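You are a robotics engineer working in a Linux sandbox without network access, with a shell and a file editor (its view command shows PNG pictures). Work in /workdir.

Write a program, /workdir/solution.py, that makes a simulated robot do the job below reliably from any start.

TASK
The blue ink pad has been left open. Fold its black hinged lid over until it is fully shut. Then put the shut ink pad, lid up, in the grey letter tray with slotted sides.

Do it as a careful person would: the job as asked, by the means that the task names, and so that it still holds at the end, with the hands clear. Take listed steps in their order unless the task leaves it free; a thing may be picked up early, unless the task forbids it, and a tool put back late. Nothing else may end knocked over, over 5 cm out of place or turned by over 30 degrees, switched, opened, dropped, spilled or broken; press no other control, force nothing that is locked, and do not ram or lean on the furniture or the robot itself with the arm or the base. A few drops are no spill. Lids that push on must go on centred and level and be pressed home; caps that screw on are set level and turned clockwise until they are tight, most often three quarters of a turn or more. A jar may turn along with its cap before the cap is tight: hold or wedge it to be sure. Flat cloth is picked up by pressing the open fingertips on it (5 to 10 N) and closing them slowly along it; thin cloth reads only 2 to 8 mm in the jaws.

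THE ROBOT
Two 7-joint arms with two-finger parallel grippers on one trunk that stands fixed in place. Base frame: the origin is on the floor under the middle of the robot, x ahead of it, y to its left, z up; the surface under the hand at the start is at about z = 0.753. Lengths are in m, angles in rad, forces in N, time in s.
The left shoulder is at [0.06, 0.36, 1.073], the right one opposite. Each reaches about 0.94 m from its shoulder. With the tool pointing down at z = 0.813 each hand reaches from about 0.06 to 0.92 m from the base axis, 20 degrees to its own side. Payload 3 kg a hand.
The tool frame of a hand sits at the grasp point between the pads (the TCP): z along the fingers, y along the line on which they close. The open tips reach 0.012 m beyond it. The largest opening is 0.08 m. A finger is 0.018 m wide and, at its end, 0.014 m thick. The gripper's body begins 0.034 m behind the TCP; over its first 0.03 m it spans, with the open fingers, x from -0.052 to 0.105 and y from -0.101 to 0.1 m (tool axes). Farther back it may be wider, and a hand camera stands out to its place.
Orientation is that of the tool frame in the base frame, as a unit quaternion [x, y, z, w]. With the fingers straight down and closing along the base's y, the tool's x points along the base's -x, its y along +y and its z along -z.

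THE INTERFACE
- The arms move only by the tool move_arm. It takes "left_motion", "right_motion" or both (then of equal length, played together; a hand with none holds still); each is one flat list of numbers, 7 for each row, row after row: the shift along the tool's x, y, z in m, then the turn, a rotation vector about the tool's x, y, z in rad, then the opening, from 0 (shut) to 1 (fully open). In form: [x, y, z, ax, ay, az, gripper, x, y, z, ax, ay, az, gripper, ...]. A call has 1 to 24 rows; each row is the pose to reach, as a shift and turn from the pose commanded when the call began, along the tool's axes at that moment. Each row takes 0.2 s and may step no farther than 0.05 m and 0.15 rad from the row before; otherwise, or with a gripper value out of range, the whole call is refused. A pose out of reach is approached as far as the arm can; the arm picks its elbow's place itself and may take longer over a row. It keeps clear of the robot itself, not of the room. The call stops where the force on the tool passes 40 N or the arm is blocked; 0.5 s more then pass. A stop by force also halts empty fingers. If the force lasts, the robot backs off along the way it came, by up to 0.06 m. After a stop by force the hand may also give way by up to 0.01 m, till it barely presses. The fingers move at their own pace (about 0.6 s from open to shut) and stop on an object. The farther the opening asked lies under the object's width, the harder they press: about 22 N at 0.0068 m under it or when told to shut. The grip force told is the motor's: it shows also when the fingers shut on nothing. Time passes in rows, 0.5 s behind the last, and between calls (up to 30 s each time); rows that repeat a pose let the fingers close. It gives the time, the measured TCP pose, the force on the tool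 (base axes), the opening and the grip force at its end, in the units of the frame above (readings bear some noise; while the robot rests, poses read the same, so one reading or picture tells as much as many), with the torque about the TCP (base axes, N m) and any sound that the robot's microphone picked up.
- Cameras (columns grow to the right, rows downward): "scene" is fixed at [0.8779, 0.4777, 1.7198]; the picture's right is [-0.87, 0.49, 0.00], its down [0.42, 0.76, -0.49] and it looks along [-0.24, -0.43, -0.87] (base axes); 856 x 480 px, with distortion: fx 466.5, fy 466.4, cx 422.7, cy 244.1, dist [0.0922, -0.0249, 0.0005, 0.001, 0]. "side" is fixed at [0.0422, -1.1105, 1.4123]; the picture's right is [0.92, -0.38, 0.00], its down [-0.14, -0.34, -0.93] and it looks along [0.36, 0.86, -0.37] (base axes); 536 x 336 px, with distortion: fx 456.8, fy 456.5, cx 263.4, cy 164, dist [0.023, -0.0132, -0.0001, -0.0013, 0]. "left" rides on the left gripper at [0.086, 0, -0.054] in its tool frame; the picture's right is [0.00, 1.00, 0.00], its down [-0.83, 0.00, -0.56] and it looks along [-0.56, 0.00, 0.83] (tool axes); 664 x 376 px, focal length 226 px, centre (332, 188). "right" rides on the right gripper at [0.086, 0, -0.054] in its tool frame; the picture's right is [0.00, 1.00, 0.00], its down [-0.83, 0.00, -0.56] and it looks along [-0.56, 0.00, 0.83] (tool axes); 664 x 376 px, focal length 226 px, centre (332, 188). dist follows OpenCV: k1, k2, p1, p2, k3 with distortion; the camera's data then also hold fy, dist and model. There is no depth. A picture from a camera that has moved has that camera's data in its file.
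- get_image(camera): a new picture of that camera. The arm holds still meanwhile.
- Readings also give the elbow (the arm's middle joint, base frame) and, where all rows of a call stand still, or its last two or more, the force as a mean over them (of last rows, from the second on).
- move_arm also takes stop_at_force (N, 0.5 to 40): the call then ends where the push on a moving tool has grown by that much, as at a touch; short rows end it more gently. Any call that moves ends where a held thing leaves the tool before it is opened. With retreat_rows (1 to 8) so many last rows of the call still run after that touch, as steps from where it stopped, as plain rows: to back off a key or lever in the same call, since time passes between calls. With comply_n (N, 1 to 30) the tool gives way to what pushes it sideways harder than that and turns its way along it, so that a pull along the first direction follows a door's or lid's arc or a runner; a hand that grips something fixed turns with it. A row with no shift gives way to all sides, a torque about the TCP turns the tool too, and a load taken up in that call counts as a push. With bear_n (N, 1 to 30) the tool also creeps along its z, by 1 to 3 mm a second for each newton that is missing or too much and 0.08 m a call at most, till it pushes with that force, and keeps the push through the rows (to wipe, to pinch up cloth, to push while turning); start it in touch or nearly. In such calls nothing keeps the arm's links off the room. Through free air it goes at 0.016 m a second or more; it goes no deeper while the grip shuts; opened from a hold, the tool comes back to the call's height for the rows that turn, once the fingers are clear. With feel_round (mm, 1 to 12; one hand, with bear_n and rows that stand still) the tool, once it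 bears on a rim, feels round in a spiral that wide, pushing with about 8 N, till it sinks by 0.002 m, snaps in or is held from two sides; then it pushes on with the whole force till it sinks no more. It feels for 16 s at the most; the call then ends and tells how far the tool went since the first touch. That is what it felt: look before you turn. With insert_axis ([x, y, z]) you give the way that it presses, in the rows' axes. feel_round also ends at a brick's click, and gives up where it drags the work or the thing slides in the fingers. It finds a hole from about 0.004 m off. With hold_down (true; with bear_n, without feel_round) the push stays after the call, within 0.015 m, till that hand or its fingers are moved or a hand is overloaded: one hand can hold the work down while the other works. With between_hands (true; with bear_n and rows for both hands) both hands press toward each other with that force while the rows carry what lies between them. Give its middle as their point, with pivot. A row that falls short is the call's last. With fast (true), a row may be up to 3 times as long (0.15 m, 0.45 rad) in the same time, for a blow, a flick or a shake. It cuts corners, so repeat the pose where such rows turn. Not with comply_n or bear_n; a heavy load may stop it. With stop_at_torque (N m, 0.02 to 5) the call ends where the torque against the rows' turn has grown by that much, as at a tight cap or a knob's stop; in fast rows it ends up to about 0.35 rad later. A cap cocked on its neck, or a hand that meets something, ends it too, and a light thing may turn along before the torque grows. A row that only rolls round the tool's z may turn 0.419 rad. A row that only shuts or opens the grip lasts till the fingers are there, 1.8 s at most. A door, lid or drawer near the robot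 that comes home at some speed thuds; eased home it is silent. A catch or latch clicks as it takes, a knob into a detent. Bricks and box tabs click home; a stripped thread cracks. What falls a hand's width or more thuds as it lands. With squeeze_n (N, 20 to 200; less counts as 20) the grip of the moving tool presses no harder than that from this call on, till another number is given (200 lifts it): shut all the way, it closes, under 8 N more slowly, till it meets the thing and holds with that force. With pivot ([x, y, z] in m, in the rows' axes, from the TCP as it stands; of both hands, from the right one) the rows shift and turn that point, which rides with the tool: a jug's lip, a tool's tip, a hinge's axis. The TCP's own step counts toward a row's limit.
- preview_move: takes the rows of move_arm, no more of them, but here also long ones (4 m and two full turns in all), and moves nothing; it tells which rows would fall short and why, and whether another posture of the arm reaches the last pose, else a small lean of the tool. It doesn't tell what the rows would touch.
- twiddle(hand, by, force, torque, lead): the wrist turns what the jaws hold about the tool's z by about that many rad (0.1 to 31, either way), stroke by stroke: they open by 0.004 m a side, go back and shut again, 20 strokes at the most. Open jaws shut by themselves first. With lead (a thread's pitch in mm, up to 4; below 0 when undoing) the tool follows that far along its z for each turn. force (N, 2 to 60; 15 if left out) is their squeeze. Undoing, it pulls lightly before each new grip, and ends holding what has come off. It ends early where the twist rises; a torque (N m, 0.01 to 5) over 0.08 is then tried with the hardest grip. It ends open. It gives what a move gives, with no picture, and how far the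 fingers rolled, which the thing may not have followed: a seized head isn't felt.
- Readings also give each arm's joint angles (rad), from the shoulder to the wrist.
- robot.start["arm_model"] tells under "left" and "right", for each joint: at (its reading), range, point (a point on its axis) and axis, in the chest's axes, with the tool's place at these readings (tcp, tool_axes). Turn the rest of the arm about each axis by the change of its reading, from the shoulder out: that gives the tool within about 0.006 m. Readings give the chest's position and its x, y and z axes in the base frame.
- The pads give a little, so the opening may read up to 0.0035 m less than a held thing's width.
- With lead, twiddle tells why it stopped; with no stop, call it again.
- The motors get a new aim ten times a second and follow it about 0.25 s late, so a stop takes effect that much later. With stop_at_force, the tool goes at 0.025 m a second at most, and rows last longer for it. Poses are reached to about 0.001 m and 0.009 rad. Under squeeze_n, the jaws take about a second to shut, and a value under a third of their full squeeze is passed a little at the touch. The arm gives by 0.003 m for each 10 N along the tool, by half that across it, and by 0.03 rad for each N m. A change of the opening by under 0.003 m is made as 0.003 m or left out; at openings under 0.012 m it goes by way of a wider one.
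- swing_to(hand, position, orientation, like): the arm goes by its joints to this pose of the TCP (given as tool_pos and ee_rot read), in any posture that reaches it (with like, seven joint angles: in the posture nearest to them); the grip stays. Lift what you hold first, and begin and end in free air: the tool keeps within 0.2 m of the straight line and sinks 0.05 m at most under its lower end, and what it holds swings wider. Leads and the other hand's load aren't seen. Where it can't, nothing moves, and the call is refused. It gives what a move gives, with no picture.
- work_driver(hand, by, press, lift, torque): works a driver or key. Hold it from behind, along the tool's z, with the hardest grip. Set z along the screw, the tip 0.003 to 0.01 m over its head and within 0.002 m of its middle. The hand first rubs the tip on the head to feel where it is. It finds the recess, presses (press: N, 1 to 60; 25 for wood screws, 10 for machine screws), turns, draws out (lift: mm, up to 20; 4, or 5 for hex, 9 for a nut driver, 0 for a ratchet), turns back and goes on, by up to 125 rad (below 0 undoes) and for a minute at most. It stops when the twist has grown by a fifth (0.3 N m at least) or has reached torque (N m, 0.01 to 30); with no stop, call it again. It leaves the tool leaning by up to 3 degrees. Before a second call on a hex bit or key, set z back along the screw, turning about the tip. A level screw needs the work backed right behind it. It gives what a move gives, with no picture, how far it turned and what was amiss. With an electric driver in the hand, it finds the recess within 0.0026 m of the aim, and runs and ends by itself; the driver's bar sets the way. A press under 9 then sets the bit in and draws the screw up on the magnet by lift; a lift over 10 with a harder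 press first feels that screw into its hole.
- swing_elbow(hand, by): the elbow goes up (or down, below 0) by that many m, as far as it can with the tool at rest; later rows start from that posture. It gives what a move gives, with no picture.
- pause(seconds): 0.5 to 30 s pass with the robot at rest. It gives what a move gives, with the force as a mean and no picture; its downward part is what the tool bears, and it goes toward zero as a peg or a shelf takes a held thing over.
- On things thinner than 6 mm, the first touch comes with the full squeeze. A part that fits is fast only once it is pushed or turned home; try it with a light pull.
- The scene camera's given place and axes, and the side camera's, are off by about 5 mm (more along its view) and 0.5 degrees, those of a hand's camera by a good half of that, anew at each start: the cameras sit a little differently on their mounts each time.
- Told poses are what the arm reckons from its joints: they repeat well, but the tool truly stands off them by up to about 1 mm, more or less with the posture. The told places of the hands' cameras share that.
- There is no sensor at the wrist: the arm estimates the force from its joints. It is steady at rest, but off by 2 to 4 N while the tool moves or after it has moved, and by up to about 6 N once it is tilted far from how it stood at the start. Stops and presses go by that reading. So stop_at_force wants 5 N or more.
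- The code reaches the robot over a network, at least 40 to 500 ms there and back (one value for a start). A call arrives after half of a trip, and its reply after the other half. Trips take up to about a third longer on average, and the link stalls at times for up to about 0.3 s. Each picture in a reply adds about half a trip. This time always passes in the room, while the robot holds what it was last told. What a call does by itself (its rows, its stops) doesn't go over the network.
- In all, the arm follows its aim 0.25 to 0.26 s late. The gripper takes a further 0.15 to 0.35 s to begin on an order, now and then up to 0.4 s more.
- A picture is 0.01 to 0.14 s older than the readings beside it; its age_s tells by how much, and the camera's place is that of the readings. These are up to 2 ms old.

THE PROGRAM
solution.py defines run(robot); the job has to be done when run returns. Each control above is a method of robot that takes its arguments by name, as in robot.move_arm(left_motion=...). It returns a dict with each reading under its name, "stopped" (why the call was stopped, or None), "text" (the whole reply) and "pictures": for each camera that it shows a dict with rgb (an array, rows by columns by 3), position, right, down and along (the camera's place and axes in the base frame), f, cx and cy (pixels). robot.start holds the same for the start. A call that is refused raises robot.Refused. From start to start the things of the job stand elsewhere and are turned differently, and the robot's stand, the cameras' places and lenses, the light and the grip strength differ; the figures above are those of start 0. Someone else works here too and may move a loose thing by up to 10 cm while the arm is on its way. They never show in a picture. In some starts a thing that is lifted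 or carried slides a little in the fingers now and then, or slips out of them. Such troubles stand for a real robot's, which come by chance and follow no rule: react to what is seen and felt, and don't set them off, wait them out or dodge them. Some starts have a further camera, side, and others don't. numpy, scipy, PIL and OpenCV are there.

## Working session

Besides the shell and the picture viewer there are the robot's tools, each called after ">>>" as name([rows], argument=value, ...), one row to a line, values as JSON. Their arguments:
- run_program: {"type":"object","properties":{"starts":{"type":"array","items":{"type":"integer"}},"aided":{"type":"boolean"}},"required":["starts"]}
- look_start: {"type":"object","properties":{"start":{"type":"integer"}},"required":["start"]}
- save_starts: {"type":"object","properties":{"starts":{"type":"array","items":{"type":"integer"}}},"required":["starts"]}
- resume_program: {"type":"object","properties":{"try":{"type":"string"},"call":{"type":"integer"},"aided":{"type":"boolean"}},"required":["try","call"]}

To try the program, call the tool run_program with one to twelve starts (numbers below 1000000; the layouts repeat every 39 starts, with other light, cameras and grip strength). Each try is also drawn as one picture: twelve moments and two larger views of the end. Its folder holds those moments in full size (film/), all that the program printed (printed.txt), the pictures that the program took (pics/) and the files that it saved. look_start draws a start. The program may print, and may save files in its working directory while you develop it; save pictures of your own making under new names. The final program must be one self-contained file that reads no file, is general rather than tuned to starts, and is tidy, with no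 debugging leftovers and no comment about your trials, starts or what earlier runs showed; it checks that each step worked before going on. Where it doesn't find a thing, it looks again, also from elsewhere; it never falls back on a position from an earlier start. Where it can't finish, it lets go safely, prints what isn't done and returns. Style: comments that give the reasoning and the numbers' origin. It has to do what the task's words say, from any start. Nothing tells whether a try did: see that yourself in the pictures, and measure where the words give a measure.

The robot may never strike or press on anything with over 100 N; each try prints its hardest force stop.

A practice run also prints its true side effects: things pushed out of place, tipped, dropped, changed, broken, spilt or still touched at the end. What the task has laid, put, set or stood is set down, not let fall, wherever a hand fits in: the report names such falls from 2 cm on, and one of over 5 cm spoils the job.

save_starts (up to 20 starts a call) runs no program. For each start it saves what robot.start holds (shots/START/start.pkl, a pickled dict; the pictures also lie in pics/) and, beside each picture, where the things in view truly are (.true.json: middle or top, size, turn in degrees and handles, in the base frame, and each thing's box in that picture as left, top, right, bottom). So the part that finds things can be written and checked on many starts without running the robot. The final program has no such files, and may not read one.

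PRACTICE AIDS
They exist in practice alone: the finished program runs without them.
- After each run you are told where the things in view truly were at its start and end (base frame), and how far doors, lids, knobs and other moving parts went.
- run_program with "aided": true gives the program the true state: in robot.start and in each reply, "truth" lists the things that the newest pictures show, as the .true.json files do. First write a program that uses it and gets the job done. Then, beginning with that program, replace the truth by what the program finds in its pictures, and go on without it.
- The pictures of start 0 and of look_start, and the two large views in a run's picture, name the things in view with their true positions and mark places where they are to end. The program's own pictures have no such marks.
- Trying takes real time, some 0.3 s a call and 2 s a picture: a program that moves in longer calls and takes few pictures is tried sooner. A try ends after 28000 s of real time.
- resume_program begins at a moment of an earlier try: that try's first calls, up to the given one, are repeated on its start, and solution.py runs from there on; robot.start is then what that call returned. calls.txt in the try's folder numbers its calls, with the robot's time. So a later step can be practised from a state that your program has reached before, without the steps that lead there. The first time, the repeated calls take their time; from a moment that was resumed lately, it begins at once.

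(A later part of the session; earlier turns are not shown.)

>>> run_program(starts=[4068,2289,1919], aided=true)

```text
start 4068: the program ran to its end; ended at 63 s after 22 calls; force stops 0; side effects: none; picture: runs/030_start4068/film.png
truly, at the start (base frame, m): ink pad lid middle [0.456, -0.019, 0.788], turned to 125.2 degrees (shut 0.0, open 178.0); ink pad middle [0.394, -0.034, 0.759], turned -76.0 degrees; letter tray top [0.855, 0.163, 0.756], turned -171.0 degrees; pen middle [0.577, -0.245, 0.757], turned -99.0 degrees; pencil middle [0.618, -0.25, 0.756], turned -90.0 degrees; rubber stamp middle [0.538, 0.113, 0.791], turned -94.0 degrees; loose order slip middle [0.651, 0.231, 0.752], its own corners [[0.608, 0.278, 0.752], [0.621, 0.174, 0.752], [0.694, 0.184, 0.752], [0.681, 0.288, 0.752]], 100% lying open; paper scrap middle [0.554, -0.348, 0.755], turned -174.0 degrees; eraser middle [0.689, -0.298, 0.758], turned -154.0 degrees; loose job slip middle [0.567, -0.014, 0.752], its own corners [[0.527, 0.035, 0.752], [0.534, -0.07, 0.752], [0.608, -0.064, 0.752], [0.6, 0.041, 0.752]], 100% lying open; slip pad middle [0.669, 0.027, 0.756], turned -79.0 degrees; white tub middle [0.691, -0.459, 0.802], turned -170.0 degrees; paper scrap middle [0.772, -0.324, 0.753], turned -134.0 degrees; letter tray middle [0.855, 0.163, 0.784], turned -171.0 degrees; marker pen middle [0.845, -0.256, 0.761], turned -159.0 degrees; punch lever middle [0.878, -0.092, 0.807], turned to -0.0 degrees (shut 0.0, open 17.0)
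truly, at the end (base frame, m): ink pad lid middle [0.364, -0.041, 0.768], turned to -0.0 degrees (shut 0.0, open 178.0); ink pad middle [0.364, -0.041, 0.759], turned -77.0 degrees; letter tray top [0.855, 0.163, 0.756], turned -171.0 degrees; loose job slip middle [0.567, -0.014, 0.752], its own corners [[0.527, 0.035, 0.752], [0.534, -0.07, 0.752], [0.608, -0.064, 0.752], [0.6, 0.041, 0.752]], 100% lying open; rubber stamp middle [0.538, 0.113, 0.791], turned -94.0 degrees; pen middle [0.577, -0.245, 0.757], turned -99.0 degrees; slip pad middle [0.669, 0.027, 0.756], turned -79.0 degrees; pencil middle [0.618, -0.25, 0.756], turned -90.0 degrees; paper scrap middle [0.554, -0.348, 0.755], turned -174.0 degrees; loose order slip middle [0.651, 0.231, 0.752], its own corners [[0.608, 0.278, 0.752], [0.621, 0.174, 0.752], [0.694, 0.184, 0.752], [0.681, 0.288, 0.752]], 100% lying open; eraser middle [0.689, -0.298, 0.758], turned -154.0 degrees
truly, parts that move: ink pad lid turns from 0 (shut) to 178 (open) degrees: 125.2 at the start, -0 to 125.2 on the way, -0 at the end; punch lever turns from 0 (shut) to 17 (open) degrees: -0 at the start, -0 to -0 on the way, -0 at the end; punch pins slides from 0 (shut) to 9 (open) mm: -0 at the start, -0 to -0 on the way, -0 at the end
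Looking again: the ink pad is not where it was.
Not done: the ink pad is not set down in the tray; test ends.

start 2289: the program ran to its end; ended at 56 s after 21 calls; force stops 0; side effects: none; picture: runs/030_start2289/film.png
truly, at the start (base frame, m): ink pad lid middle [0.597, -0.198, 0.778], turned to 125.2 degrees (shut 0.0, open 178.0); ink pad middle [0.646, -0.239, 0.748], turned 50.0 degrees; letter tray top [0.832, 0.311, 0.745], turned -137.0 degrees; rubber stamp middle [0.598, 0.092, 0.78], turned -60.0 degrees; loose order slip middle [0.625, 0.253, 0.742], its own corners [[0.563, 0.268, 0.741], [0.632, 0.189, 0.741], [0.688, 0.238, 0.741], [0.618, 0.317, 0.741]], 100% lying open; slip pad middle [0.755, 0.094, 0.745], turned -45.0 degrees; loose job slip middle [0.694, 0.003, 0.742], its own corners [[0.632, 0.021, 0.741], [0.698, -0.062, 0.741], [0.756, -0.016, 0.741], [0.69, 0.067, 0.742]], 100% lying open; letter tray middle [0.832, 0.311, 0.774], turned -137.0 degrees
truly, at the end (base frame, m): ink pad lid middle [0.67, -0.26, 0.758], turned to -0.0 degrees (shut 0.0, open 178.0); ink pad middle [0.67, -0.26, 0.748], turned 49.0 degrees; letter tray top [0.832, 0.311, 0.745], turned -137.0 degrees; pen middle [0.832, -0.182, 0.746], turned -65.0 degrees; paper scrap middle [0.87, -0.281, 0.744], turned -140.0 degrees; pencil middle [0.869, -0.164, 0.745], turned -56.0 degrees; loose job slip middle [0.694, 0.003, 0.742], its own corners [[0.632, 0.021, 0.741], [0.698, -0.062, 0.741], [0.756, -0.016, 0.741], [0.69, 0.067, 0.742]], 100% lying open; rubber stamp middle [0.598, 0.092, 0.78], turned -60.0 degrees; eraser middle [0.954, -0.164, 0.747], turned -120.0 degrees; slip pad middle [0.755, 0.094, 0.745],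 turned -45.0 degrees; box lid middle [0.418, 0.582, 0.821], turned -50.0 degrees; white tub middle [1.046, -0.295, 0.791], turned -136.0 degrees; paper scrap middle [1.037, -0.138, 0.743], turned -100.0 degrees
truly, parts that move: ink pad lid turns from 0 (shut) to 178 (open) degrees: 125.2 at the start, -0 to 125.2 on the way, -0 at the end
Looking again: the ink pad is not where it was.
Not done: the ink pad is not set down in the tray; test ends.

start 1919: the program ran to its end; ended at 78 s after 31 calls; force stops 0; side effects: none; picture: runs/030_start1919/film.png
truly, at the start (base frame, m): ink pad lid middle [0.46, -0.114, 0.791], turned to 125.2 degrees (shut 0.0, open 178.0); ink pad middle [0.417, -0.161, 0.761], turned -42.0 degrees; letter tray top [0.896, 0.093, 0.758], turned -171.0 degrees; rubber stamp middle [0.579, 0.047, 0.793], turned -94.0 degrees; loose order slip middle [0.693, 0.163, 0.755], its own corners [[0.65, 0.211, 0.755], [0.662, 0.107, 0.755], [0.735, 0.116, 0.755], [0.723, 0.22, 0.755]], 100% lying open; slip pad middle [0.708, -0.041, 0.758], turned -79.0 degrees; loose job slip middle [0.606, -0.081, 0.755], its own corners [[0.566, -0.031, 0.755], [0.573, -0.136, 0.755], [0.647, -0.131, 0.755], [0.64, -0.027, 0.755]], 100% lying open; letter tray middle [0.896, 0.093, 0.787], turned -171.0 degrees; pen middle [0.614, -0.312, 0.76], turned -99.0 degrees; paper scrap middle [0.59, -0.415, 0.757], turned -174.0 degrees; pencil middle [0.655, -0.318, 0.758], turned -90.0 degrees; eraser middle [0.725, -0.366, 0.76], turned -154.0 degrees; white tub middle [0.726, -0.527, 0.805], turned -170.0 degrees; punch lever middle [0.917, -0.161, 0.81], turned to -0.0 degrees (shut 0.0, open 17.0)
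truly, at the end (base frame, m): ink pad lid middle [0.312, -0.138, 0.771], turned to -0.0 degrees (shut 0.0, open 178.0); ink pad middle [0.312, -0.138, 0.761], turned -64.0 degrees; letter tray top [0.896, 0.093, 0.758], turned -171.0 degrees; loose job slip middle [0.606, -0.081, 0.755], its own corners [[0.566, -0.031, 0.755], [0.573, -0.136, 0.755], [0.647, -0.131, 0.755], [0.64, -0.027, 0.755]], 100% lying open; rubber stamp middle [0.579, 0.047, 0.793], turned -94.0 degrees; pen middle [0.614, -0.312, 0.76], turned -99.0 degrees; paper scrap middle [0.59, -0.415, 0.757], turned -174.0 degrees; pencil middle [0.655, -0.318, 0.758], turned -90.0 degrees
truly, parts that move: ink pad lid turns from 0 (shut) to 178 (open) degrees: 125.2 at the start, -0 to 125.6 on the way, -0 at the end; punch lever turns from 0 (shut) to 17 (open) degrees: -0 at the start, -0 to -0 on the way, -0 at the end
Looking again: the ink pad is not where it was.
Looking again: the ink pad is not where it was.
Not done: the ink pad is not set down in the tray; test ends.
```

```bash
cd /workdir && cat build.sh && wc -l src/*.py
```

```text
#!/bin/bash
cd /workdir; cat src/*.py > solution.py; [ "$1" = dev ] && cat devwrap.py $2 >> solution.py; python3 -c "import solution" && wc -l solution.py
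   86 src/a_head.py
  255 src/b_view.py
  241 src/c_things.py
  211 src/d_arm.py
  678 src/e_job.py
 1471 total
```

```bash
cd /workdir && cat src/a_head.py src/b_view.py
```

```text
"""Fold the ink pad's lid shut, then put the pad, lid up, in the letter tray.

The pad and the tray are found by fitting their outlines to the pictures. The
fingertips sweep the lid round its hinge and press it home. The shut pad is then
taken by its long sides and set down on the tray's floor by touch. Each round of
the main loop starts from a fresh look, so a pad that was moved, or that slipped
out of the fingers, is simply taken up again from where it now lies.

Units are m, rad and N, in the base frame unless said otherwise.
"""
from collections import namedtuple
from copy import copy
from itertools import product

import cv2
import numpy as np
from scipy import ndimage
from scipy.spatial.transform import Rotation

UP = np.array([0.0, 0.0, 1.0])
DEG = np.pi / 180

# The desk's top as specified; it is good to 0.01 m and only seeds the search.
DESK_GUESS = 0.75

# The ink pad's measured shape. Its x runs along the hinge, its y towards the
# hinge, and its origin is the middle of its underside.
PAD_SIZE = np.array([0.110, 0.072])
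FELT_SIZE = np.array([0.100, 0.062])
FELT_TOP = 0.014
HINGE = np.array([0.0, 0.037, 0.0096])
LID_LENGTH = 0.073                      # from the hinge to the free edge
SHUT_TOP = 0.0172
LID_DEPTH = SHUT_TOP - HINGE[2]

# The tray's measured shape. Its x runs across it, from one slotted wall to the other,
# and its y from the open end, which has only a low lip, to the back wall.
TRAY_SIZE = np.array([0.255, 0.345])    # over the rim
TRAY_WALL = 0.0055
TRAY_FLOOR, TRAY_LIP, TRAY_RIM = 0.004, 0.011, 0.065
SLOTS = np.linspace(-0.1255, 0.1365, 12)    # their middles along the wall
SLOT_WIDTH, SLOT_LOW, SLOT_HIGH = 0.011, 0.018, 0.050

# The rubber stamp, the one tall and tippy thing among the papers: a block with a knob.
STAMP_BLOCK = np.array([0.062, 0.028, 0.020])
KNOB_HEIGHT, KNOB_RADIUS = 0.063, 0.015

# A thing's pose is an array of these seven numbers; LID is the lid's opening angle.
X, Y, Z, YAW, PITCH, ROLL, LID = range(7)


def pose_of(x=0.0, y=0.0, z=0.0, yaw=0.0, pitch=0.0, roll=0.0, lid=0.0):
    return np.array([x, y, z, yaw, pitch, roll, lid])


def axes_of(pose):
    return Rotation.from_euler("ZYX", pose[YAW:LID]).as_matrix()


def turned_round(pose):
    """The same shut pad, counted from its other end."""
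    return pose_of(*pose[:3], pose[YAW] + np.pi, -pose[PITCH], -pose[ROLL])


def heading(angle):
    return np.array([np.cos(angle), np.sin(angle), 0.0])


def bearing(vector):
    return np.arctan2(vector[1], vector[0])


def wrap(angle, period=2 * np.pi):
    return (angle + period / 2) % period - period / 2


def apart(a, b):
    """The distance between two places as seen from above."""
    return np.hypot(a[0] - b[0], a[1] - b[1])


def level_grid(middle, reach, cell):
    line = np.arange(-reach, reach, cell)
    return middle[:3] + np.dstack(np.meshgrid(line, line, [0.0]))


# ---------------------------------------------------------------------------
# Pictures and outline fitting
# ---------------------------------------------------------------------------

class Box(namedtuple("Box", "middle axes half")):
    def entry(self, eye, points):
        """Where the sight line to each point enters the box (1 at the point), or inf."""
        origin = (eye - self.middle) @ self.axes
        way = (points - eye) @ self.axes + 1e-12
        a, b = (-np.asarray(self.half) - origin) / way, (self.half - origin) / way
        near, far = np.minimum(a, b).max(-1), np.maximum(a, b).min(-1)
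        return np.where((near < far) & (far > 0), near, np.inf)

    def outline(self, eye):
        """The edges in pieces of about 2 cm, and which lie on the outline seen from eye."""
        half, local_eye = np.asarray(self.half), (eye - self.middle) @ self.axes
        ends, shown = [], []
        for k, s, t in product(range(3), (-1, 1), (-1, 1)):
            i, j = (k + 1) % 3, (k + 2) % 3
            count = round(half[k] / 0.01 - 0.4)
            line = np.zeros((count + 1, 3))
            line[:, k] = np.linspace(-half[k], half[k], count + 1)
            line[:, i], line[:, j] = s * half[i], t * half[j]
            ends += zip(line[:-1], line[1:])
            shown += [(s * local_eye[i] > half[i]) != (t * local_eye[j] > half[j])] * count
        return self.middle + np.array(ends) @ self.axes.T, np.array(shown)


class View:
    """A picture with its camera.

    Pixels are kept as log brightness, log(blue/green) and log(green/red): a shadow,
    however deep, changes the last two little, and a step in any of them does not
    depend on the exposure.
    """

    def __init__(self, picture):
        self.eye = np.array(picture["position"], float)
        self.axes = np.array([picture["right"], picture["down"], picture["along"]], float)
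        self.focal = np.array([picture["f"], picture.get("fy", picture["f"])])
        self.centre = np.array([picture["cx"], picture["cy"]]) - 0.5
        self.dist = picture.get("dist")
        # The offset of 3 grey levels keeps the grain in black areas from dominating.
        rgb = cv2.GaussianBlur(np.asarray(picture["rgb"], np.float32), (0, 0), 0.6) + 3
        light = rgb.mean(2)
        self.pixels = np.log(np.dstack([light / np.median(light), rgb[..., 2] / rgb[..., 1],
                                        rgb[..., 1] / rgb[..., 0]]))
        self.clear = np.ones(light.shape, np.float32)

    def project(self, points):
        """Column and row of each point; far outside the picture if it is behind the camera."""
        q = (points - self.eye) @ self.axes.T
        depth = np.maximum(q[..., 2], 1e-3)
        x, y = q[..., 0] / depth, q[..., 1] / depth
        if self.dist is not None:
            k1, k2, p1, p2, k3 = self.dist
            r = np.minimum(x * x + y * y, 2.0)      # the polynomial folds back beyond this
            gain = 1 + r * (k1 + r * (k2 + r * k3))
            x, y = (x * gain + 2 * p1 * x * y + p2 * (r + 2 * x * x),
                    y * gain + 2 * p2 * x * y + p1 * (r + 2 * y * y))
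        return np.clip(np.stack([x, y], -1) * self.focal + self.centre, -9999, 9999)

    def read(self, at):
        """The colours at a 2-D array of picture places, and whether each is in sight."""
        at = at.astype(np.float32)
        colours = cv2.remap(self.pixels, at, None, cv2.INTER_LINEAR,
                            borderMode=cv2.BORDER_REPLICATE)
        return colours, cv2.remap(self.clear, at, None, cv2.INTER_LINEAR) > 0.99

    def hide(self, boxes):
        """Mark what these boxes cover as out of sight (hand cameras: no distortion)."""
        rows, columns = np.indices(self.clear.shape)
        flat = (np.dstack([columns, rows]) - self.centre) / self.focal
        points = self.eye + np.dstack([flat, np.ones(rows.shape)]) @ self.axes
        for box in boxes:
            self.clear[np.isfinite(box.entry(self.eye, points))] = 0


# Kinds of edge: how much it counts that the inner side is darker, lighter, bluer,
# cooler or warmer than the outer. Colour steps are small, so they weigh more.
BLACK_EDGE = (1.0, 0.4, 0.0, 2.0, 0.3)
FELT_EDGE = (0.0, 0.0, 2.0, 0.0, 0.0)
GREY_EDGE = (0.6, 1.0, 0.0, 2.0, 0.0)
SLOT_EDGE = (1.0, 0.0, 0.0, 0.0, 2.0)
SEAM_EDGE = (1.0, 0.0, 0.0, 0.0, 0.0)
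WOOD_EDGE = (0.4, 1.0, 0.0, 0.0, 2.0)

# Pieces of a thing's edges: their two ends, a point on their inner side, their
# kind, and whether the camera can see them.
Edges = namedtuple("Edges", "ends inner kind shown")


def edges_of(ends, inner, kind, shown=True):
    count = len(ends)
    return Edges(np.asarray(ends), np.broadcast_to(inner, (count, 3)),
                 np.broadcast_to(kind, (count, 5)), np.broadcast_to(shown, count))


def joined(parts):
    return Edges(*map(np.concatenate, zip(*parts)))


def contrast(step, kind):
    """The strength of a colour step (inner minus outer) for this kind of edge."""
    light, blue, cool = step[..., 0], step[..., 1], step[..., 1] + step[..., 2]
    terms = (-light, light, blue, cool, -cool)
    return np.sqrt(sum((w * np.maximum(t, 0)) ** 2 for w, t in zip(kind, terms)))


def saturate(strength):
    """Into 0..1, so that many faint pieces of edge count for more than one glaring one."""
    return strength / (strength + 0.25)


def ramp(value, zero, one):
    return np.clip((value - zero) / (one - zero), 0, 1)


def like_felt(c):
    """Ink blue has log(B/G) over 0.5; sky blue and teal differ by their log(G/R)."""
    return ramp(c[..., 1], 0.25, 0.45) * ramp(c[..., 1] - c[..., 2], 0.1, 0.3)


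def like_lid(c):
    """Black plastic is neutral to cool, and no brighter than its gloss makes it."""
    cool = c[..., 1] + c[..., 2]
    return ramp(abs(cool - 0.25), 0.6, 0.35) * ramp(c[..., 0], 1.5, 0.6)


def like_tray(c):
    """The tray's grey has log(B/R) of 0.2, which light and camera shift by up to 0.25,
    and log(B/G) about 0.1 over log(G/R), which they hardly change."""
    cool, tint = c[..., 1] + c[..., 2], c[..., 1] - c[..., 2]
    return (ramp(abs(cool - 0.2), 0.42, 0.24) * ramp(abs(tint - 0.1), 0.2, 0.1)
            * ramp(abs(c[..., 0] - 0.2), 1.6, 0.9))


SEARCH = np.arange(-40, 40.1, 0.5)      # px across an edge in which it is looked for


def edge_profiles(view, model, pose, spread):
    """For each piece of edge in sight: how edge-like the picture is at each offset
    across it, and how far each spread in the pose moves it that way, in px."""
    edges = model(pose, view.eye)
    ends = view.project(edges.ends)
    middle, run = ends.mean(1), ends[:, 1] - ends[:, 0]
    length = np.linalg.norm(run, axis=1)
    use = edges.shown & view.read(ends)[1].all(1) & (length > 2)
    if not use.any():
        return np.zeros((0, len(SEARCH))), np.zeros((0, np.count_nonzero(spread)))
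    middle, run = middle[use], run[use]
    normal = run[:, ::-1] * (1, -1) / length[use, None]
    normal *= np.sign(((view.project(edges.inner[use]) - middle) * normal).sum(1))[:, None]

    across = middle[:, None] + SEARCH[:, None] * normal[:, None]
    reads = [view.read(across + t * run[:, None]) for t in np.linspace(-0.45, 0.45, 13)]
    colours = np.mean([r[0] for r in reads], 0)
    # Brightness is stepped linearly, since its log would draw a blurred edge to the dark side.
    colours[..., 0] = np.exp(colours[..., 0])
    step = ndimage.correlate1d(colours, np.array([-1, -2, -2, -1, 0, 1, 2, 2, 1]) / 6, 1)
    step[..., 0] /= 0.7 * ndimage.maximum_filter1d(colours[..., 0], 21, 1)
    strength = contrast(step, edges.kind[use].T[..., None])
    # Soft shadow borders and gloss make broad humps; keep only what is under 7 px wide.
    strength -= ndimage.grey_opening(strength, (1, 15))
    strength *= np.all([r[1] for r in reads], 0)

    moves = [((view.project(model(pose + 0.1 * change, view.eye).ends[use]).mean(1) - middle)
              * normal).sum(1) / 0.1 for change in np.diag(spread)[spread > 0]]
    return saturate(strength), np.transpose(moves)


def fit(views, model, pose, spread):
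    """The pose, within about the spread of the given one, at which the model's edges
    best meet those in the pictures, and how well they do (0 to 1)."""
    pose, score, free = np.array(pose, float), 0.0, spread > 0
    draws = np.random.default_rng(0).normal(size=(1500, free.sum()))
    draws[0] = 0
    for widths in ((0.7, 0.35, 0.15, 0.05), (0.2, 0.07, 0.02)):
        profiles, moves = map(np.concatenate,
                              zip(*(edge_profiles(v, model, pose, spread) for v in views)))
        if len(profiles) < 4:
            return pose, 0.0
        best = np.zeros(free.sum())
        for width in widths:
            # Peaks are widened to the spacing of the candidate poses, so none is missed.
            slack = 1 + 2 * int(0.3 * width * np.median(np.linalg.norm(moves, axis=1)))
            table = ndimage.maximum_filter1d(profiles, slack, 1)
            candidates = best + width * draws
            at = np.clip((candidates @ moves.T - SEARCH[0]) / 0.5, 0, len(SEARCH) - 1.001)
            pieces, low = np.arange(len(table)), at.astype(int)
            scores = (table[pieces, low] * (1 - at % 1) + table[pieces, low + 1] * (at % 1)).mean(1)
            pick = np.argmax(scores - 0.003 * (candidates ** 2).sum(1))
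            best, score = candidates[pick], scores[pick]
        pose[free] += best * spread[free]
    return pose, score


# A thing's rectangular top: its height, size, kind of edge, and test of the colour within.
Face = namedtuple("Face", "height size kind likeness")
FELT_FACE = Face(FELT_TOP, FELT_SIZE, FELT_EDGE, like_felt)
LID_FACE = Face(SHUT_TOP, PAD_SIZE, BLACK_EDGE, like_lid)
RIM_FACE = Face(TRAY_RIM, TRAY_SIZE, GREY_EDGE, like_tray)


def find_rectangles(views, plane, reach, cell, face, count):
    """The best few poses for a thing with this top that stands on a plane (a pose), within
    reach of the plane's origin: edges along its four sides and the right colour within."""
    height, size, kind, likeness = face
    axes = axes_of(plane)
    line = np.arange(-reach - size.max() / 2, reach + size.max() / 2, cell)
    along, across = np.meshgrid(line, line, indexing="ij")
    cells = np.round(size / cell).astype(int)
    # Cameras disagree by up to 0.015 m on where a thing is.
    slack = np.ones((1 + 2 * round(0.012 / cell) * (len(views) > 1),) * 2, np.uint8)
    points = plane[:3] + np.dstack([along, across, np.full_like(along, height)]) @ axes.T
    maps = []
    for view in views:
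        colours, clear = view.read(view.project(points))
        colours = cv2.GaussianBlur(colours, (0, 0), 0.6)
        maps.append((colours, np.float32(np.dstack([clear, clear * likeness(colours)]))))

    found = []
    for yaw in np.arange(0, 180, 4) * DEG:
        x = along * np.cos(yaw) - across * np.sin(yaw)
        y = along * np.sin(yaw) + across * np.cos(yaw)
        at = np.float32((np.dstack([y, x]) - line[0]) / cell)
        total = 0
        for pair in maps:
            colours, cover = (cv2.remap(m, at, None, cv2.INTER_LINEAR) for m in pair)
            clear = cv2.erode(cover[..., 0], np.ones((3, 3), np.uint8))[..., None]
            sides = 0
            for axis in (0, 1):
                order = 1 - 2 * axis
                step = clear * (np.roll(colours, -1, axis) - np.roll(colours, 1, axis))
                step = cv2.blur(step, (7, 1)[::order])
                for sign in (1, -1):
                    side = cv2.blur(saturate(contrast(sign * step, kind)),
                                    (int(cells[1 - axis]), 1)[::order])
                    sides += np.sqrt(abs(np.roll(side, sign * round(cells[axis] / 2), axis)))
            inside = cv2.blur(cover[..., 1], (int(cells[1]), int(cells[0])))
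            total += cv2.dilate((sides / 4) ** 2 * inside, slack) + 0.01 * sides * inside
        total[np.hypot(along, across) > reach] = 0
        peaks = np.flatnonzero((total == cv2.dilate(total, np.ones((15, 15), np.uint8)))
                               & (total > 0.03))
        found += [(total.flat[i], x.flat[i], y.flat[i], yaw) for i in peaks]

    best = []
    for one in sorted(found, reverse=True):
        if len(best) < count and all(apart(one[1:], b[1:]) > size.min() / 3 for b in best):
            best.append(one)
    return [pose_of(*plane[:3] + axes @ (x, y, 0),
                    *Rotation.from_matrix(axes @ axes_of(pose_of(yaw=yaw))).as_euler("ZYX"))
            for _, x, y, yaw in best]
```

```bash
cd /workdir && cat src/c_things.py src/d_arm.py
```

```text
# ---------------------------------------------------------------------------
# The things in the pictures
# ---------------------------------------------------------------------------

# Edges of a fully open fingertip, in mm in the tool's frame: the seam between its black
# rubber block and its light shank (two faces), the block's two ends, and the shank's back.
FINGER_EDGES = ((SEAM_EDGE, (9, 49.7, 10), (9, 49.3, -5.1)),
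                (SEAM_EDGE, (9, 49.1, -5.1), (-8.5, 48.9, -5.1)),
                (BLACK_EDGE, (9, 41, 10), (9, 49.4, 10)),
                (BLACK_EDGE, (-8.5, 40, -5.1), (-8.5, 48.9, -5.1)),
                (GREY_EDGE, (9, 53.5, 10), (9, 53.5, -4.6)))


def finger_model(pose, _eye):
    """Both fingertips, where they seem to be if the camera sits off its told place by pose[:3]."""
    return joined(edges_of([np.multiply(ends, scale) - pose[:3]],
                           np.multiply((9, 43, -5), scale) - pose[:3], kind)
                  for scale in np.array([(1, 1, 1), (1, -1, 1)]) / 1000 for kind, *ends in FINGER_EDGES)


def pad_boxes(pose):
    """The pad's base, felt and lid."""
    axes = axes_of(pose)
    swung = axes @ Rotation.from_rotvec([-pose[LID], 0, 0]).as_matrix()
    rim = HINGE[2]
    return (Box(pose[:3] + axes[:, 2] * rim / 2, axes, np.r_[PAD_SIZE, rim] / 2),
            Box(pose[:3] + axes[:, 2] * (rim + FELT_TOP) / 2, axes,
                np.r_[FELT_SIZE, FELT_TOP - rim] / 2),
            Box(pose[:3] + axes @ HINGE + swung @ (0, -HINGE[1], LID_DEPTH / 2), swung,
                np.r_[PAD_SIZE, LID_DEPTH] / 2))


def open_model(pose, eye):
    base, felt, lid = pad_boxes(pose)
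    ends, shown = felt.outline(eye)
    parts = [edges_of(ends, felt.middle, FELT_EDGE, shown & (lid.entry(eye, ends).min(1) > 1))]
    # Where black lies against black there is no edge to see.
    for box, other in ((base, lid), (lid, base)):
        ends, shown = box.outline(eye)
        alone = np.isinf(other._replace(half=other.half + 0.003).entry(eye, ends.mean(1)))
        parts.append(edges_of(ends, box.middle, BLACK_EDGE, shown & alone))
    return joined(parts)


def shut_box(pose):
    axes = axes_of(pose)
    return Box(pose[:3] + axes[:, 2] * SHUT_TOP / 2, axes, np.r_[PAD_SIZE, SHUT_TOP] / 2)


def shut_model(pose, eye):
    box = shut_box(pose)
    ends, shown = box.outline(eye)
    return edges_of(ends, box.middle, BLACK_EDGE, shown)


def tray_floor(pose):
    return Box(pose[:3], axes_of(pose), np.r_[TRAY_SIZE / 2, TRAY_FLOOR])


def tray_model(pose, eye):
    """The outer edges of rim and lip, and the slots of a wall that is seen from within."""
    axes = axes_of(pose)
    local_eye = (eye - pose[:3]) @ axes
    half_x, half_y = TRAY_SIZE / 2
    parts = []
    for side, end_y, end_z in ((-1, 0.0015 - half_y, TRAY_LIP), (1, half_y, TRAY_RIM)):
        for line in (np.linspace((side * half_x, -half_y, TRAY_RIM), (side * half_x, half_y, TRAY_RIM), 13),
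                     np.linspace((-0.1, end_y, end_z), (0.1, end_y, end_z), 13)):
            parts.append(edges_of(np.stack([line[:-1], line[1:]], 1), line[0] * UP, GREY_EDGE))
        x = side * (half_x - TRAY_WALL)
        for edge in (-SLOT_WIDTH / 2, SLOT_WIDTH / 2):
            parts.append(edges_of([[(x, y + edge, SLOT_LOW), (x, y + edge, SLOT_HIGH)] for y in SLOTS],
                                  [(x, y, (SLOT_LOW + SLOT_HIGH) / 2) for y in SLOTS],
                                  SLOT_EDGE, side * (x - local_eye[0]) > 0.25 * local_eye[2]))
    local = joined(parts)
    return local._replace(ends=pose[:3] + local.ends @ axes.T, inner=pose[:3] + local.inner @ axes.T)


def stamp_model(pose, eye):
    block = Box(pose[:3] + STAMP_BLOCK * UP / 2, axes_of(pose), STAMP_BLOCK / 2)
    ends, shown = block.outline(eye)
    knob = pose[:3] + KNOB_HEIGHT * UP
    across = np.linalg.svd([eye - knob])[2][1:]     # two directions across the line of sight
    ring = knob + KNOB_RADIUS * np.array([heading(a)[:2] for a in np.linspace(0, 2 * np.pi, 13)]) @ across
    return joined([edges_of(ends, block.middle, WOOD_EDGE, shown),
                   edges_of(np.stack([ring[:-1], ring[1:]], 1), knob, WOOD_EDGE)])


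def read_top(view, box, blind=None):
    """The colours on a grid over a box's top, and which are in sight and not behind blind."""
    grid = np.dstack(np.meshgrid(np.linspace(-0.85, 0.85, 60), np.linspace(-0.85, 0.85, 40), [1.0]))
    points = box.middle + (grid * box.half) @ box.axes.T
    colours, clear = view.read(view.project(points))
    if blind is not None:
        clear &= blind.entry(view.eye, points) > 1
    return colours, clear


def share(likeness, colours, clear):
    """The share of the colours in sight that are as they should be; 1 where none is seen."""
    return (np.mean(likeness(colours) * clear) + 0.01) / (clear.mean() + 0.01)


def fit_open_pad(view, pose, spread):
    pose, score = fit([view], open_model, pose, spread)
    _, felt, lid = pad_boxes(pose)
    # The lid's colour is no test here: at a glancing angle it mirrors desk and felt.
    return pose, score * share(like_felt, *read_top(view, felt, lid))


def fit_shut_pad(view, pose, spread):
    pose, score = fit([view], shut_model, pose, spread)
    colours, clear = read_top(view, shut_box(pose))
    clear = ndimage.binary_erosion(clear, iterations=2)
    if clear.mean() < 0.3:
        return pose, 0.0
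    # Under a lamp's glare the lid is as light as the paper slips, which are of its size.
    # But their print leaves fine marks of 0.065 or more; the camera's grain stays under 0.035.
    marks = ndimage.black_tophat(cv2.GaussianBlur(np.exp(colours[..., 0]), (0, 0), 0.7), 3)
    plain = ramp(np.percentile(marks[clear], 98), 0.075, 0.04)
    return pose, score * plain * share(like_lid, colours, clear)


def best_of(fits):
    return max(fits, key=lambda one: one[1], default=(None, 0.0))


def search_open_pad(view, middle, reach):
    """The open pad within reach of middle. The felt gives its place; which long side
    bears the lid, and at what angle, is settled by trying them."""
    spread = pose_of(0.005, 0.005, 0.008, 4 * DEG, lid=15 * DEG)
    # An ink stain is as blue, but would fill only a fifth of the felt.
    poses = [pose for pose in find_rectangles([view], pose_of(*middle), reach, 0.002, FELT_FACE, 1)
             if share(like_felt, *read_top(view, pad_boxes(pose)[1])) > 0.45]
    return best_of(fit_open_pad(view, pose + pose_of(yaw=flip, lid=lid * DEG), spread)
                   for pose, flip, lid in product(poses, (0, np.pi), (60, 90, 120, 150)))


def try_shut_pad(view, pose, spread):
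    """A fit where it is not known that the pad is there. Shadows and the tray offer two or
    three sides of a rectangle; round the pad even the weakest fifth of the outline is clear."""
    pose, score = fit_shut_pad(view, pose, spread)
    if score == 0:
        return pose, score
    pieces = edge_profiles(view, shut_model, pose, spread)[0][:, abs(SEARCH) <= 0.5].max(1)
    return pose, score * np.sqrt(ramp(np.percentile(pieces, 20), 0, 0.85 * pieces.mean() + 1e-9))


def search_shut_pad(view, middle, reach):
    return best_of(try_shut_pad(view, pose, pose_of(0.005, 0.005, 0.006, 4 * DEG))
                   for pose in find_rectangles([view], pose_of(*middle), reach, 0.002, LID_FACE, 4))


def search_leaning_pad(view, middle, tray):
    """The shut pad near middle, leaning on either side of the slotted wall that faces the robot."""
    axes = axes_of(tray)
    x, y = -np.sign(tray[:3] @ axes[:, 0]) * TRAY_SIZE[0] / 2, (middle - tray[:3]) @ axes[:, 1]
    poses = []
    for slope, side in product(np.arange(22, 75, 12) * DEG, (-1, 1)):
        # Its foot is on the ground; its underside lies on the rim or its top end on the wall.
        run = min(TRAY_RIM / np.tan(slope), PAD_SIZE[0] * np.cos(slope))
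        foot = np.array([x + side * (run + TRAY_WALL), y, 0.0])
        uphill = np.array([-side * np.cos(slope), 0.0, np.sin(slope)])
        plane = pose_of(*tray[:3] + axes @ (foot + uphill * PAD_SIZE[0] / 2), tray[YAW], side * slope)
        poses += find_rectangles([view], plane, 0.08, 0.002, LID_FACE, 1)
    grey, clear = read_top(view, tray_floor(tray))
    found = []
    for guess in poses:
        pose, score = try_shut_pad(view, guess, pose_of(0.005, 0.005, 0.006, 4 * DEG, 5 * DEG, 5 * DEG))
        foot = pose[Z] - abs(axes_of(pose)[2, :2]) @ PAD_SIZE / 2
        if score > 0 and clear.any() and abs(foot - tray[Z]) < 0.012:
            # Black takes the same tint from light and camera as the tray's grey does. The pale
            # blue slip, whose print may be too blurred to tell it by, has 0.17 more in log(G/R).
            black, seen = read_top(view, shut_box(pose))
            tint = np.median(black[seen, 2]) - np.median(grey[clear, 2])
            found.append((pose, score * ramp(tint, 0.14, 0.06)))
    return best_of(found)


def fit_tray(view, pose, slack):
    pose, score = fit([view], tray_model, pose, pose_of(slack, slack, 0.003, slack / 0.25))
    # A pose that puts most edges out of sight fits too easily.
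    edges = tray_model(pose, view.eye)
    seen = np.sum(edges.shown & view.read(view.project(edges.ends))[1].all(1))
    return pose, score * share(like_tray, *read_top(view, tray_floor(pose))) * ramp(seen, 0, 55)


def search_tray(views, middle, reach):
    """The tray within reach of middle: the grey rectangle whose rim and slots fit best
    over all views. Returns each view's fit of it."""
    rims = find_rectangles(views, pose_of(*middle), reach, 0.006, RIM_FACE, 2)
    # A wall's foot or its row of slots can pass for the rim. That puts the rectangle
    # some 0.05 m off, or crosswise.
    shifts = (-0.035, 0, 0.035)
    guesses = [rim + pose_of(dx, dy, yaw=quarter * np.pi / 2)
               for rim, dx, dy, quarter in product(rims, shifts, shifts, range(4))]
    poses = [best_of(fit_tray(view, guess, 0.018) for guess in guesses)[0] for view in views if guesses]
    return max(([fit_tray(view, pose, 0.01) for view in views] for pose in poses),
               key=lambda fits: sum(score for _, score in fits), default=[])


def fit_stamp(view, guess):
    """Desk between two other things can look like a part of the stamp, so the weakest
    quarter of the outline counts as much as the whole, and most of it has to be in sight."""
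    spread = pose_of(0.01, 0.01, 0, 20 * DEG)
    pose, score = fit([view], stamp_model, guess, spread)
    if score == 0:
        return pose, score
    pieces = edge_profiles(view, stamp_model, pose, spread)[0][:, abs(SEARCH) <= 1].max(1)
    return pose, (score + np.percentile(np.r_[pieces, score], 25)) / 2 * ramp(len(pieces), 0, 18)


def search_stamp(views, middle, reach):
    """The stamp within reach of middle. Its wood is a little redder or lighter than the desk's,
    from block to knob; of the places where that holds, it is where two views agree on its outline."""
    cells, total = level_grid(middle, reach, 0.003), 0
    for view in views:
        levels = []
        for height in np.linspace(0.016, KNOB_HEIGHT, 3):
            colours, clear = view.read(view.project(cells + height * UP))
            red = cv2.GaussianBlur(0.08 * np.minimum(colours[..., 0], 0.7) - colours[..., 2], (0, 0), 1.5)
            levels.append(clear * ndimage.white_tophat(np.maximum(red, np.percentile(red, 70)), 19))
        redder = saturate(3 * np.min(levels, 0))
        total += ndimage.maximum_filter(redder, 7) + 0.1 * redder
    total *= (total == ndimage.maximum_filter(total, 15)) & (np.linalg.norm(cells - middle, axis=2) < reach)
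    found = []
    for peak, yaw in product(np.argsort(-total, None)[:6], np.arange(4) * np.pi / 4):
        fits = [fit_stamp(view, pose_of(*cells.reshape(-1, 3)[peak], yaw)) for view in views]
        poses, scores = map(np.array, zip(*sorted(fits, key=lambda one: -one[1])[:2]))
        found.append((poses.mean(0), scores.mean() - 2 * apart(*poses) + 0.1 * total.flat[peak]))
    return best_of(found)


def bare_desk(view, cells):
    """Which of a grid of points on the desk show plain wood: warm, and with no edge."""
    colours, clear = view.read(view.project(cells))
    colours = cv2.GaussianBlur(colours, (0, 0), 1)
    slope = np.hypot(*np.gradient(colours[..., 0]))
    return clear & (colours[..., 1] + colours[..., 2] < -0.1) & (colours[..., 0] < 0.8) & (slope < 0.08)


# ---------------------------------------------------------------------------
# The arms
# ---------------------------------------------------------------------------

# A hand's pose is (x, y, z, yaw, tilt). The jaws always close level. Yaw is the
# bearing of the tool's x, the camera's side; tilt swings the fingers from straight
# down towards that side, which lifts the camera.
TILT = 4

TIP = 0.012                             # the fingertips reach this far beyond the TCP
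FINGER_HALF = 0.009
JAWS = 0.08
PUSHING = 0.02                          # jaws together, but not squeezing each other
CAMERA = np.array([0.086, 0.0, -0.0545])

# The hand as boxes in the tool's frame, each from corner to corner: the open fingers,
# the body, a block on its back, the camera and the wrist.
HAND_BOXES = np.array([[(-0.010, -0.062, -0.034), (0.010, 0.062, 0.012)],
                       [(-0.031, -0.102, -0.110), (0.031, 0.102, -0.034)],
                       [(-0.053, -0.020, -0.085), (0.000, 0.020, -0.045)],
                       [(0.000, -0.030, -0.100), (0.125, 0.030, -0.040)],
                       [(-0.050, -0.050, -0.210), (0.050, 0.050, -0.110)]])

# The same with the jaws together.
PUSHER_BOXES = np.r_[[[(-0.010, -0.024, -0.034), (0.010, 0.024, 0.012)]], HAND_BOXES[1:]]

# From the arm model: the wrist's centre lies this far behind and beside the TCP,
# and stays 0.21 to 0.719 m from the shoulder.
WRIST_BEHIND, WRIST_BESIDE = 0.207, 0.088
LEAST_REACH, EASY_REACH, FULL_REACH = 0.225, 0.70, 0.715

# The robot halts a hand or wrist about 0.21 m from the column under the other shoulder.
COLUMN_BERTH = 0.235

# The TCP's height over the desk on the way. The tallest things there are 0.1 m high.
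TRAVEL_HEIGHT = 0.14


class Setback(Exception):
    """A step did not work; look again and go on from what is seen."""


class NoWay(Setback):
    """Every way of doing a step is out of reach or barred by something."""


class Stuck(Exception):
    """The job cannot be finished."""


def hand_at(point, yaw, tilt):
    return np.r_[point[:3], yaw, tilt]


def raised(hand, by):
    return hand + (0, 0, by, 0, 0)


def alike(hand, other, slack):
    """Whether two poses differ by less than slack, at the TCP and 0.15 m from it."""
    return max(np.linalg.norm(hand[:3] - other[:3]), 0.15 * np.linalg.norm(wrap(hand[3:] - other[3:]))) < slack


def tool_axes(hand):
    ahead, tilt = heading(hand[YAW]), hand[TILT]
    x = ahead * np.cos(tilt) + UP * np.sin(tilt)
    z = ahead * np.sin(tilt) - UP * np.cos(tilt)
    return np.column_stack([x, np.cross(z, x), z])


def clearance(hand, points, boxes=HAND_BOXES):
    """How far the hand in this pose stays from the points; below 0 if it meets one."""
    local = ((points - hand[:3]) @ tool_axes(hand)).T[..., None]
    return np.maximum(boxes[:, 0].T[:, None] - local, local - boxes[:, 1].T[:, None]).max(0).min(initial=1)


class Arm:
    def __init__(self, robot, name):
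        self.robot, self.name = robot, name
        self.side = 1 if name == "left" else -1
        self.shoulder = np.add(robot.start["chest position"],
                               robot.start["arm_model"][name]["point"][0])
        self.jaws = 1.0
        self.clicked = False
        self.finger_views, self.mount_error = [], np.zeros(3)
        self.take(robot.start)

    def take(self, reply):
        tcp = np.array(reply[f"{self.name}_tool_pos"])
        self.axes = Rotation.from_quat(reply[f"{self.name}_ee_rot"]).as_matrix()
        self.hand = self.unwound(hand_at(tcp, bearing(self.axes[:, 1]) + np.pi / 2,
                                         np.arctan2(self.axes[2, 0], -self.axes[2, 2])))
        self.opening = reply[f"{self.name}_opening"]
        self.force = np.array(reply[f"{self.name}_contact_force"])
        self.clicked |= any(line.startswith("heard") and "click" in line
                            for line in reply["text"].splitlines())

    def holds_pad(self):
        """The soft tips make the opening read up to 0.0035 m under the true width."""
        return self.jaws == 0 and abs(self.opening - PAD_SIZE[1]) < 0.005

    def roll(self, hand):
        """About how far the last joint is from mid-range, where the camera faces the
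        shoulder less 45 degrees. It goes 2.86 rad either way."""
        return wrap(hand[YAW] - bearing(self.shoulder - hand[:3]) + self.side * np.pi / 4)

    def unwound(self, hand):
        """The same pose with the yaw counted so that turning to it avoids the joint's stop."""
        middle = bearing(hand[:3] - self.shoulder) + np.pi - self.side * np.pi / 4
        return hand_at(hand, middle + self.roll(hand), hand[TILT])

    def stretch(self, hand):
        """The distance from shoulder to wrist that this pose needs."""
        z = tool_axes(hand)[:, 2]
        back = self.shoulder - hand[:3] + WRIST_BEHIND * z
        return np.hypot(back @ z, np.linalg.norm(back - (back @ z) * z) - WRIST_BESIDE)

    def strain(self, *hands):
        """0 for poses at ease, 1 to 5 near the joints' limits, inf beyond them."""
        worst = 0.0
        for hand in hands:
            stretch, roll = self.stretch(hand), abs(self.roll(hand)) / 2.5
            if not LEAST_REACH < stretch < FULL_REACH or roll > 1:
                return np.inf
            wrist = hand[:3] - WRIST_BEHIND * tool_axes(hand)[:, 2]
            if min(apart(point, self.shoulder * (1, -1, 1)) for point in (hand, wrist)) < COLUMN_BERTH:
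                return np.inf
            limit = ramp(stretch, LEAST_REACH + 0.045, LEAST_REACH) + ramp(stretch, EASY_REACH, FULL_REACH)
            worst = max(worst, ((stretch - 0.5) / 0.2) ** 2 + 3 * limit + roll ** 4)
        return worst

    def send(self, rows, **options):
        flat = [float(value) for row in rows for value in (*row, self.jaws)]
        reply = self.robot.move_arm(**{f"{self.name}_motion": flat}, **options)
        self.take(reply)
        return not reply["stopped"]

    def drawn_in(self, hand):
        """The pose, shifted towards the shoulder by as much as it would overstretch the arm."""
        excess = max(self.stretch(hand) - FULL_REACH, 0)
        return hand + (*excess * heading(bearing(self.shoulder - hand[:3])), 0, 0)

    def move(self, *hands, step=0.035, **options):
        """Go through these poses by at most step a row. False if stopped on the way."""
        path, last = [], self.hand
        for hand in map(self.unwound, hands):
            change = hand - last
            count = np.ceil(max(np.linalg.norm(change[:3]) / step, np.linalg.norm(change[3:]) / 0.13, 1))
            # A turn between two poses in reach can lead through some that are not.
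            path += map(self.drawn_in, np.linspace(last, hand, int(count) + 1)[1:])
            last = hand
        loaded = self.holds_pad()
        # A call takes 24 rows; a further one starts with the last pose again, in case the arm fell short.
        for first in range(0, len(path), 23):
            part = path[max(first - 1, 0):first + 23]
            if first and not alike(part[0], self.hand, 0.02):
                return False
            rows = [np.r_[(hand[:3] - self.hand[:3]) @ self.axes,
                          Rotation.from_matrix(self.axes.T @ tool_axes(hand)).as_rotvec()] for hand in part]
            if not self.send(rows, **options) or (loaded and not self.holds_pad()):
                return False
        return True

    def creep(self, hand, force):
        """Move at 4 mm/s, so that the arm's lag adds little to the force. True at a touch."""
        return not self.move(hand, step=0.0008, stop_at_force=force)

    def set_jaws(self, jaws):
        self.jaws = jaws
        self.send(np.zeros((2, 6)), squeeze_n=45)

    def is_at(self, hand):
        return alike(hand, self.hand, 0.006)

    def travel(self, hand, height):
        """Go to a pose by way of this height, with the jaws empty, and down from there by feel."""
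        over = [raised(h, max(height - h[Z], 0)) for h in (self.hand, hand)]
        if not self.move(*over) or not self.is_at(over[1]):
            # A straight line can run a joint into its stop where another posture gets there.
            try:
                self.take(self.robot.swing_to(
                    hand=self.name, position=over[1][:3].tolist(),
                    orientation=Rotation.from_matrix(tool_axes(hand)).as_quat().tolist()))
            except self.robot.Refused as refusal:
                raise Setback(f"the {self.name} hand finds no way to where it was sent") from refusal
        if self.is_at(over[1]) and not self.is_at(hand):
            self.move(hand, step=0.005, stop_at_force=12)
        if not self.is_at(hand):
            raise Setback(f"the {self.name} hand did not get where it was sent")

    def look(self, picture=None):
        """A view from the hand. Its camera sits some millimetres off its told place, more
        than the jaws have to spare round the pad; the open fingers show by how much."""
        view = View(picture or self.robot.get_image(camera=self.name)["pictures"][self.name])
        tcp = view.eye - self.axes @ CAMERA
        if self.opening > JAWS - 0.001 and len(self.finger_views) < 4:
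            # Several pictures are fitted at once, as light and background can mislead in one.
            riding = copy(view)
            riding.eye, riding.axes, riding.clear = CAMERA, view.axes @ self.axes, view.clear.copy()
            self.finger_views.append(riding)
            self.mount_error = best_of(
                fit(self.finger_views, finger_model, pose_of(*guess), pose_of(0.005, 0.005, 0.005))
                for guess in product((-0.004, 0.004), repeat=3))[0][:3]
        view.eye = view.eye + self.axes @ self.mount_error
        fingers = [((0, side * (self.opening / 2 + out), z), half) for side in (-1, 1)
                   for out, z, half in ((0.008, 0.002, (0.01, 0.007, 0.011)),
                                        (0.017, -0.025, (0.012, 0.013, 0.018)))]
        view.hide([Box(tcp + self.axes @ at, self.axes, np.array(half)) for at, half in fingers])
        return view
```

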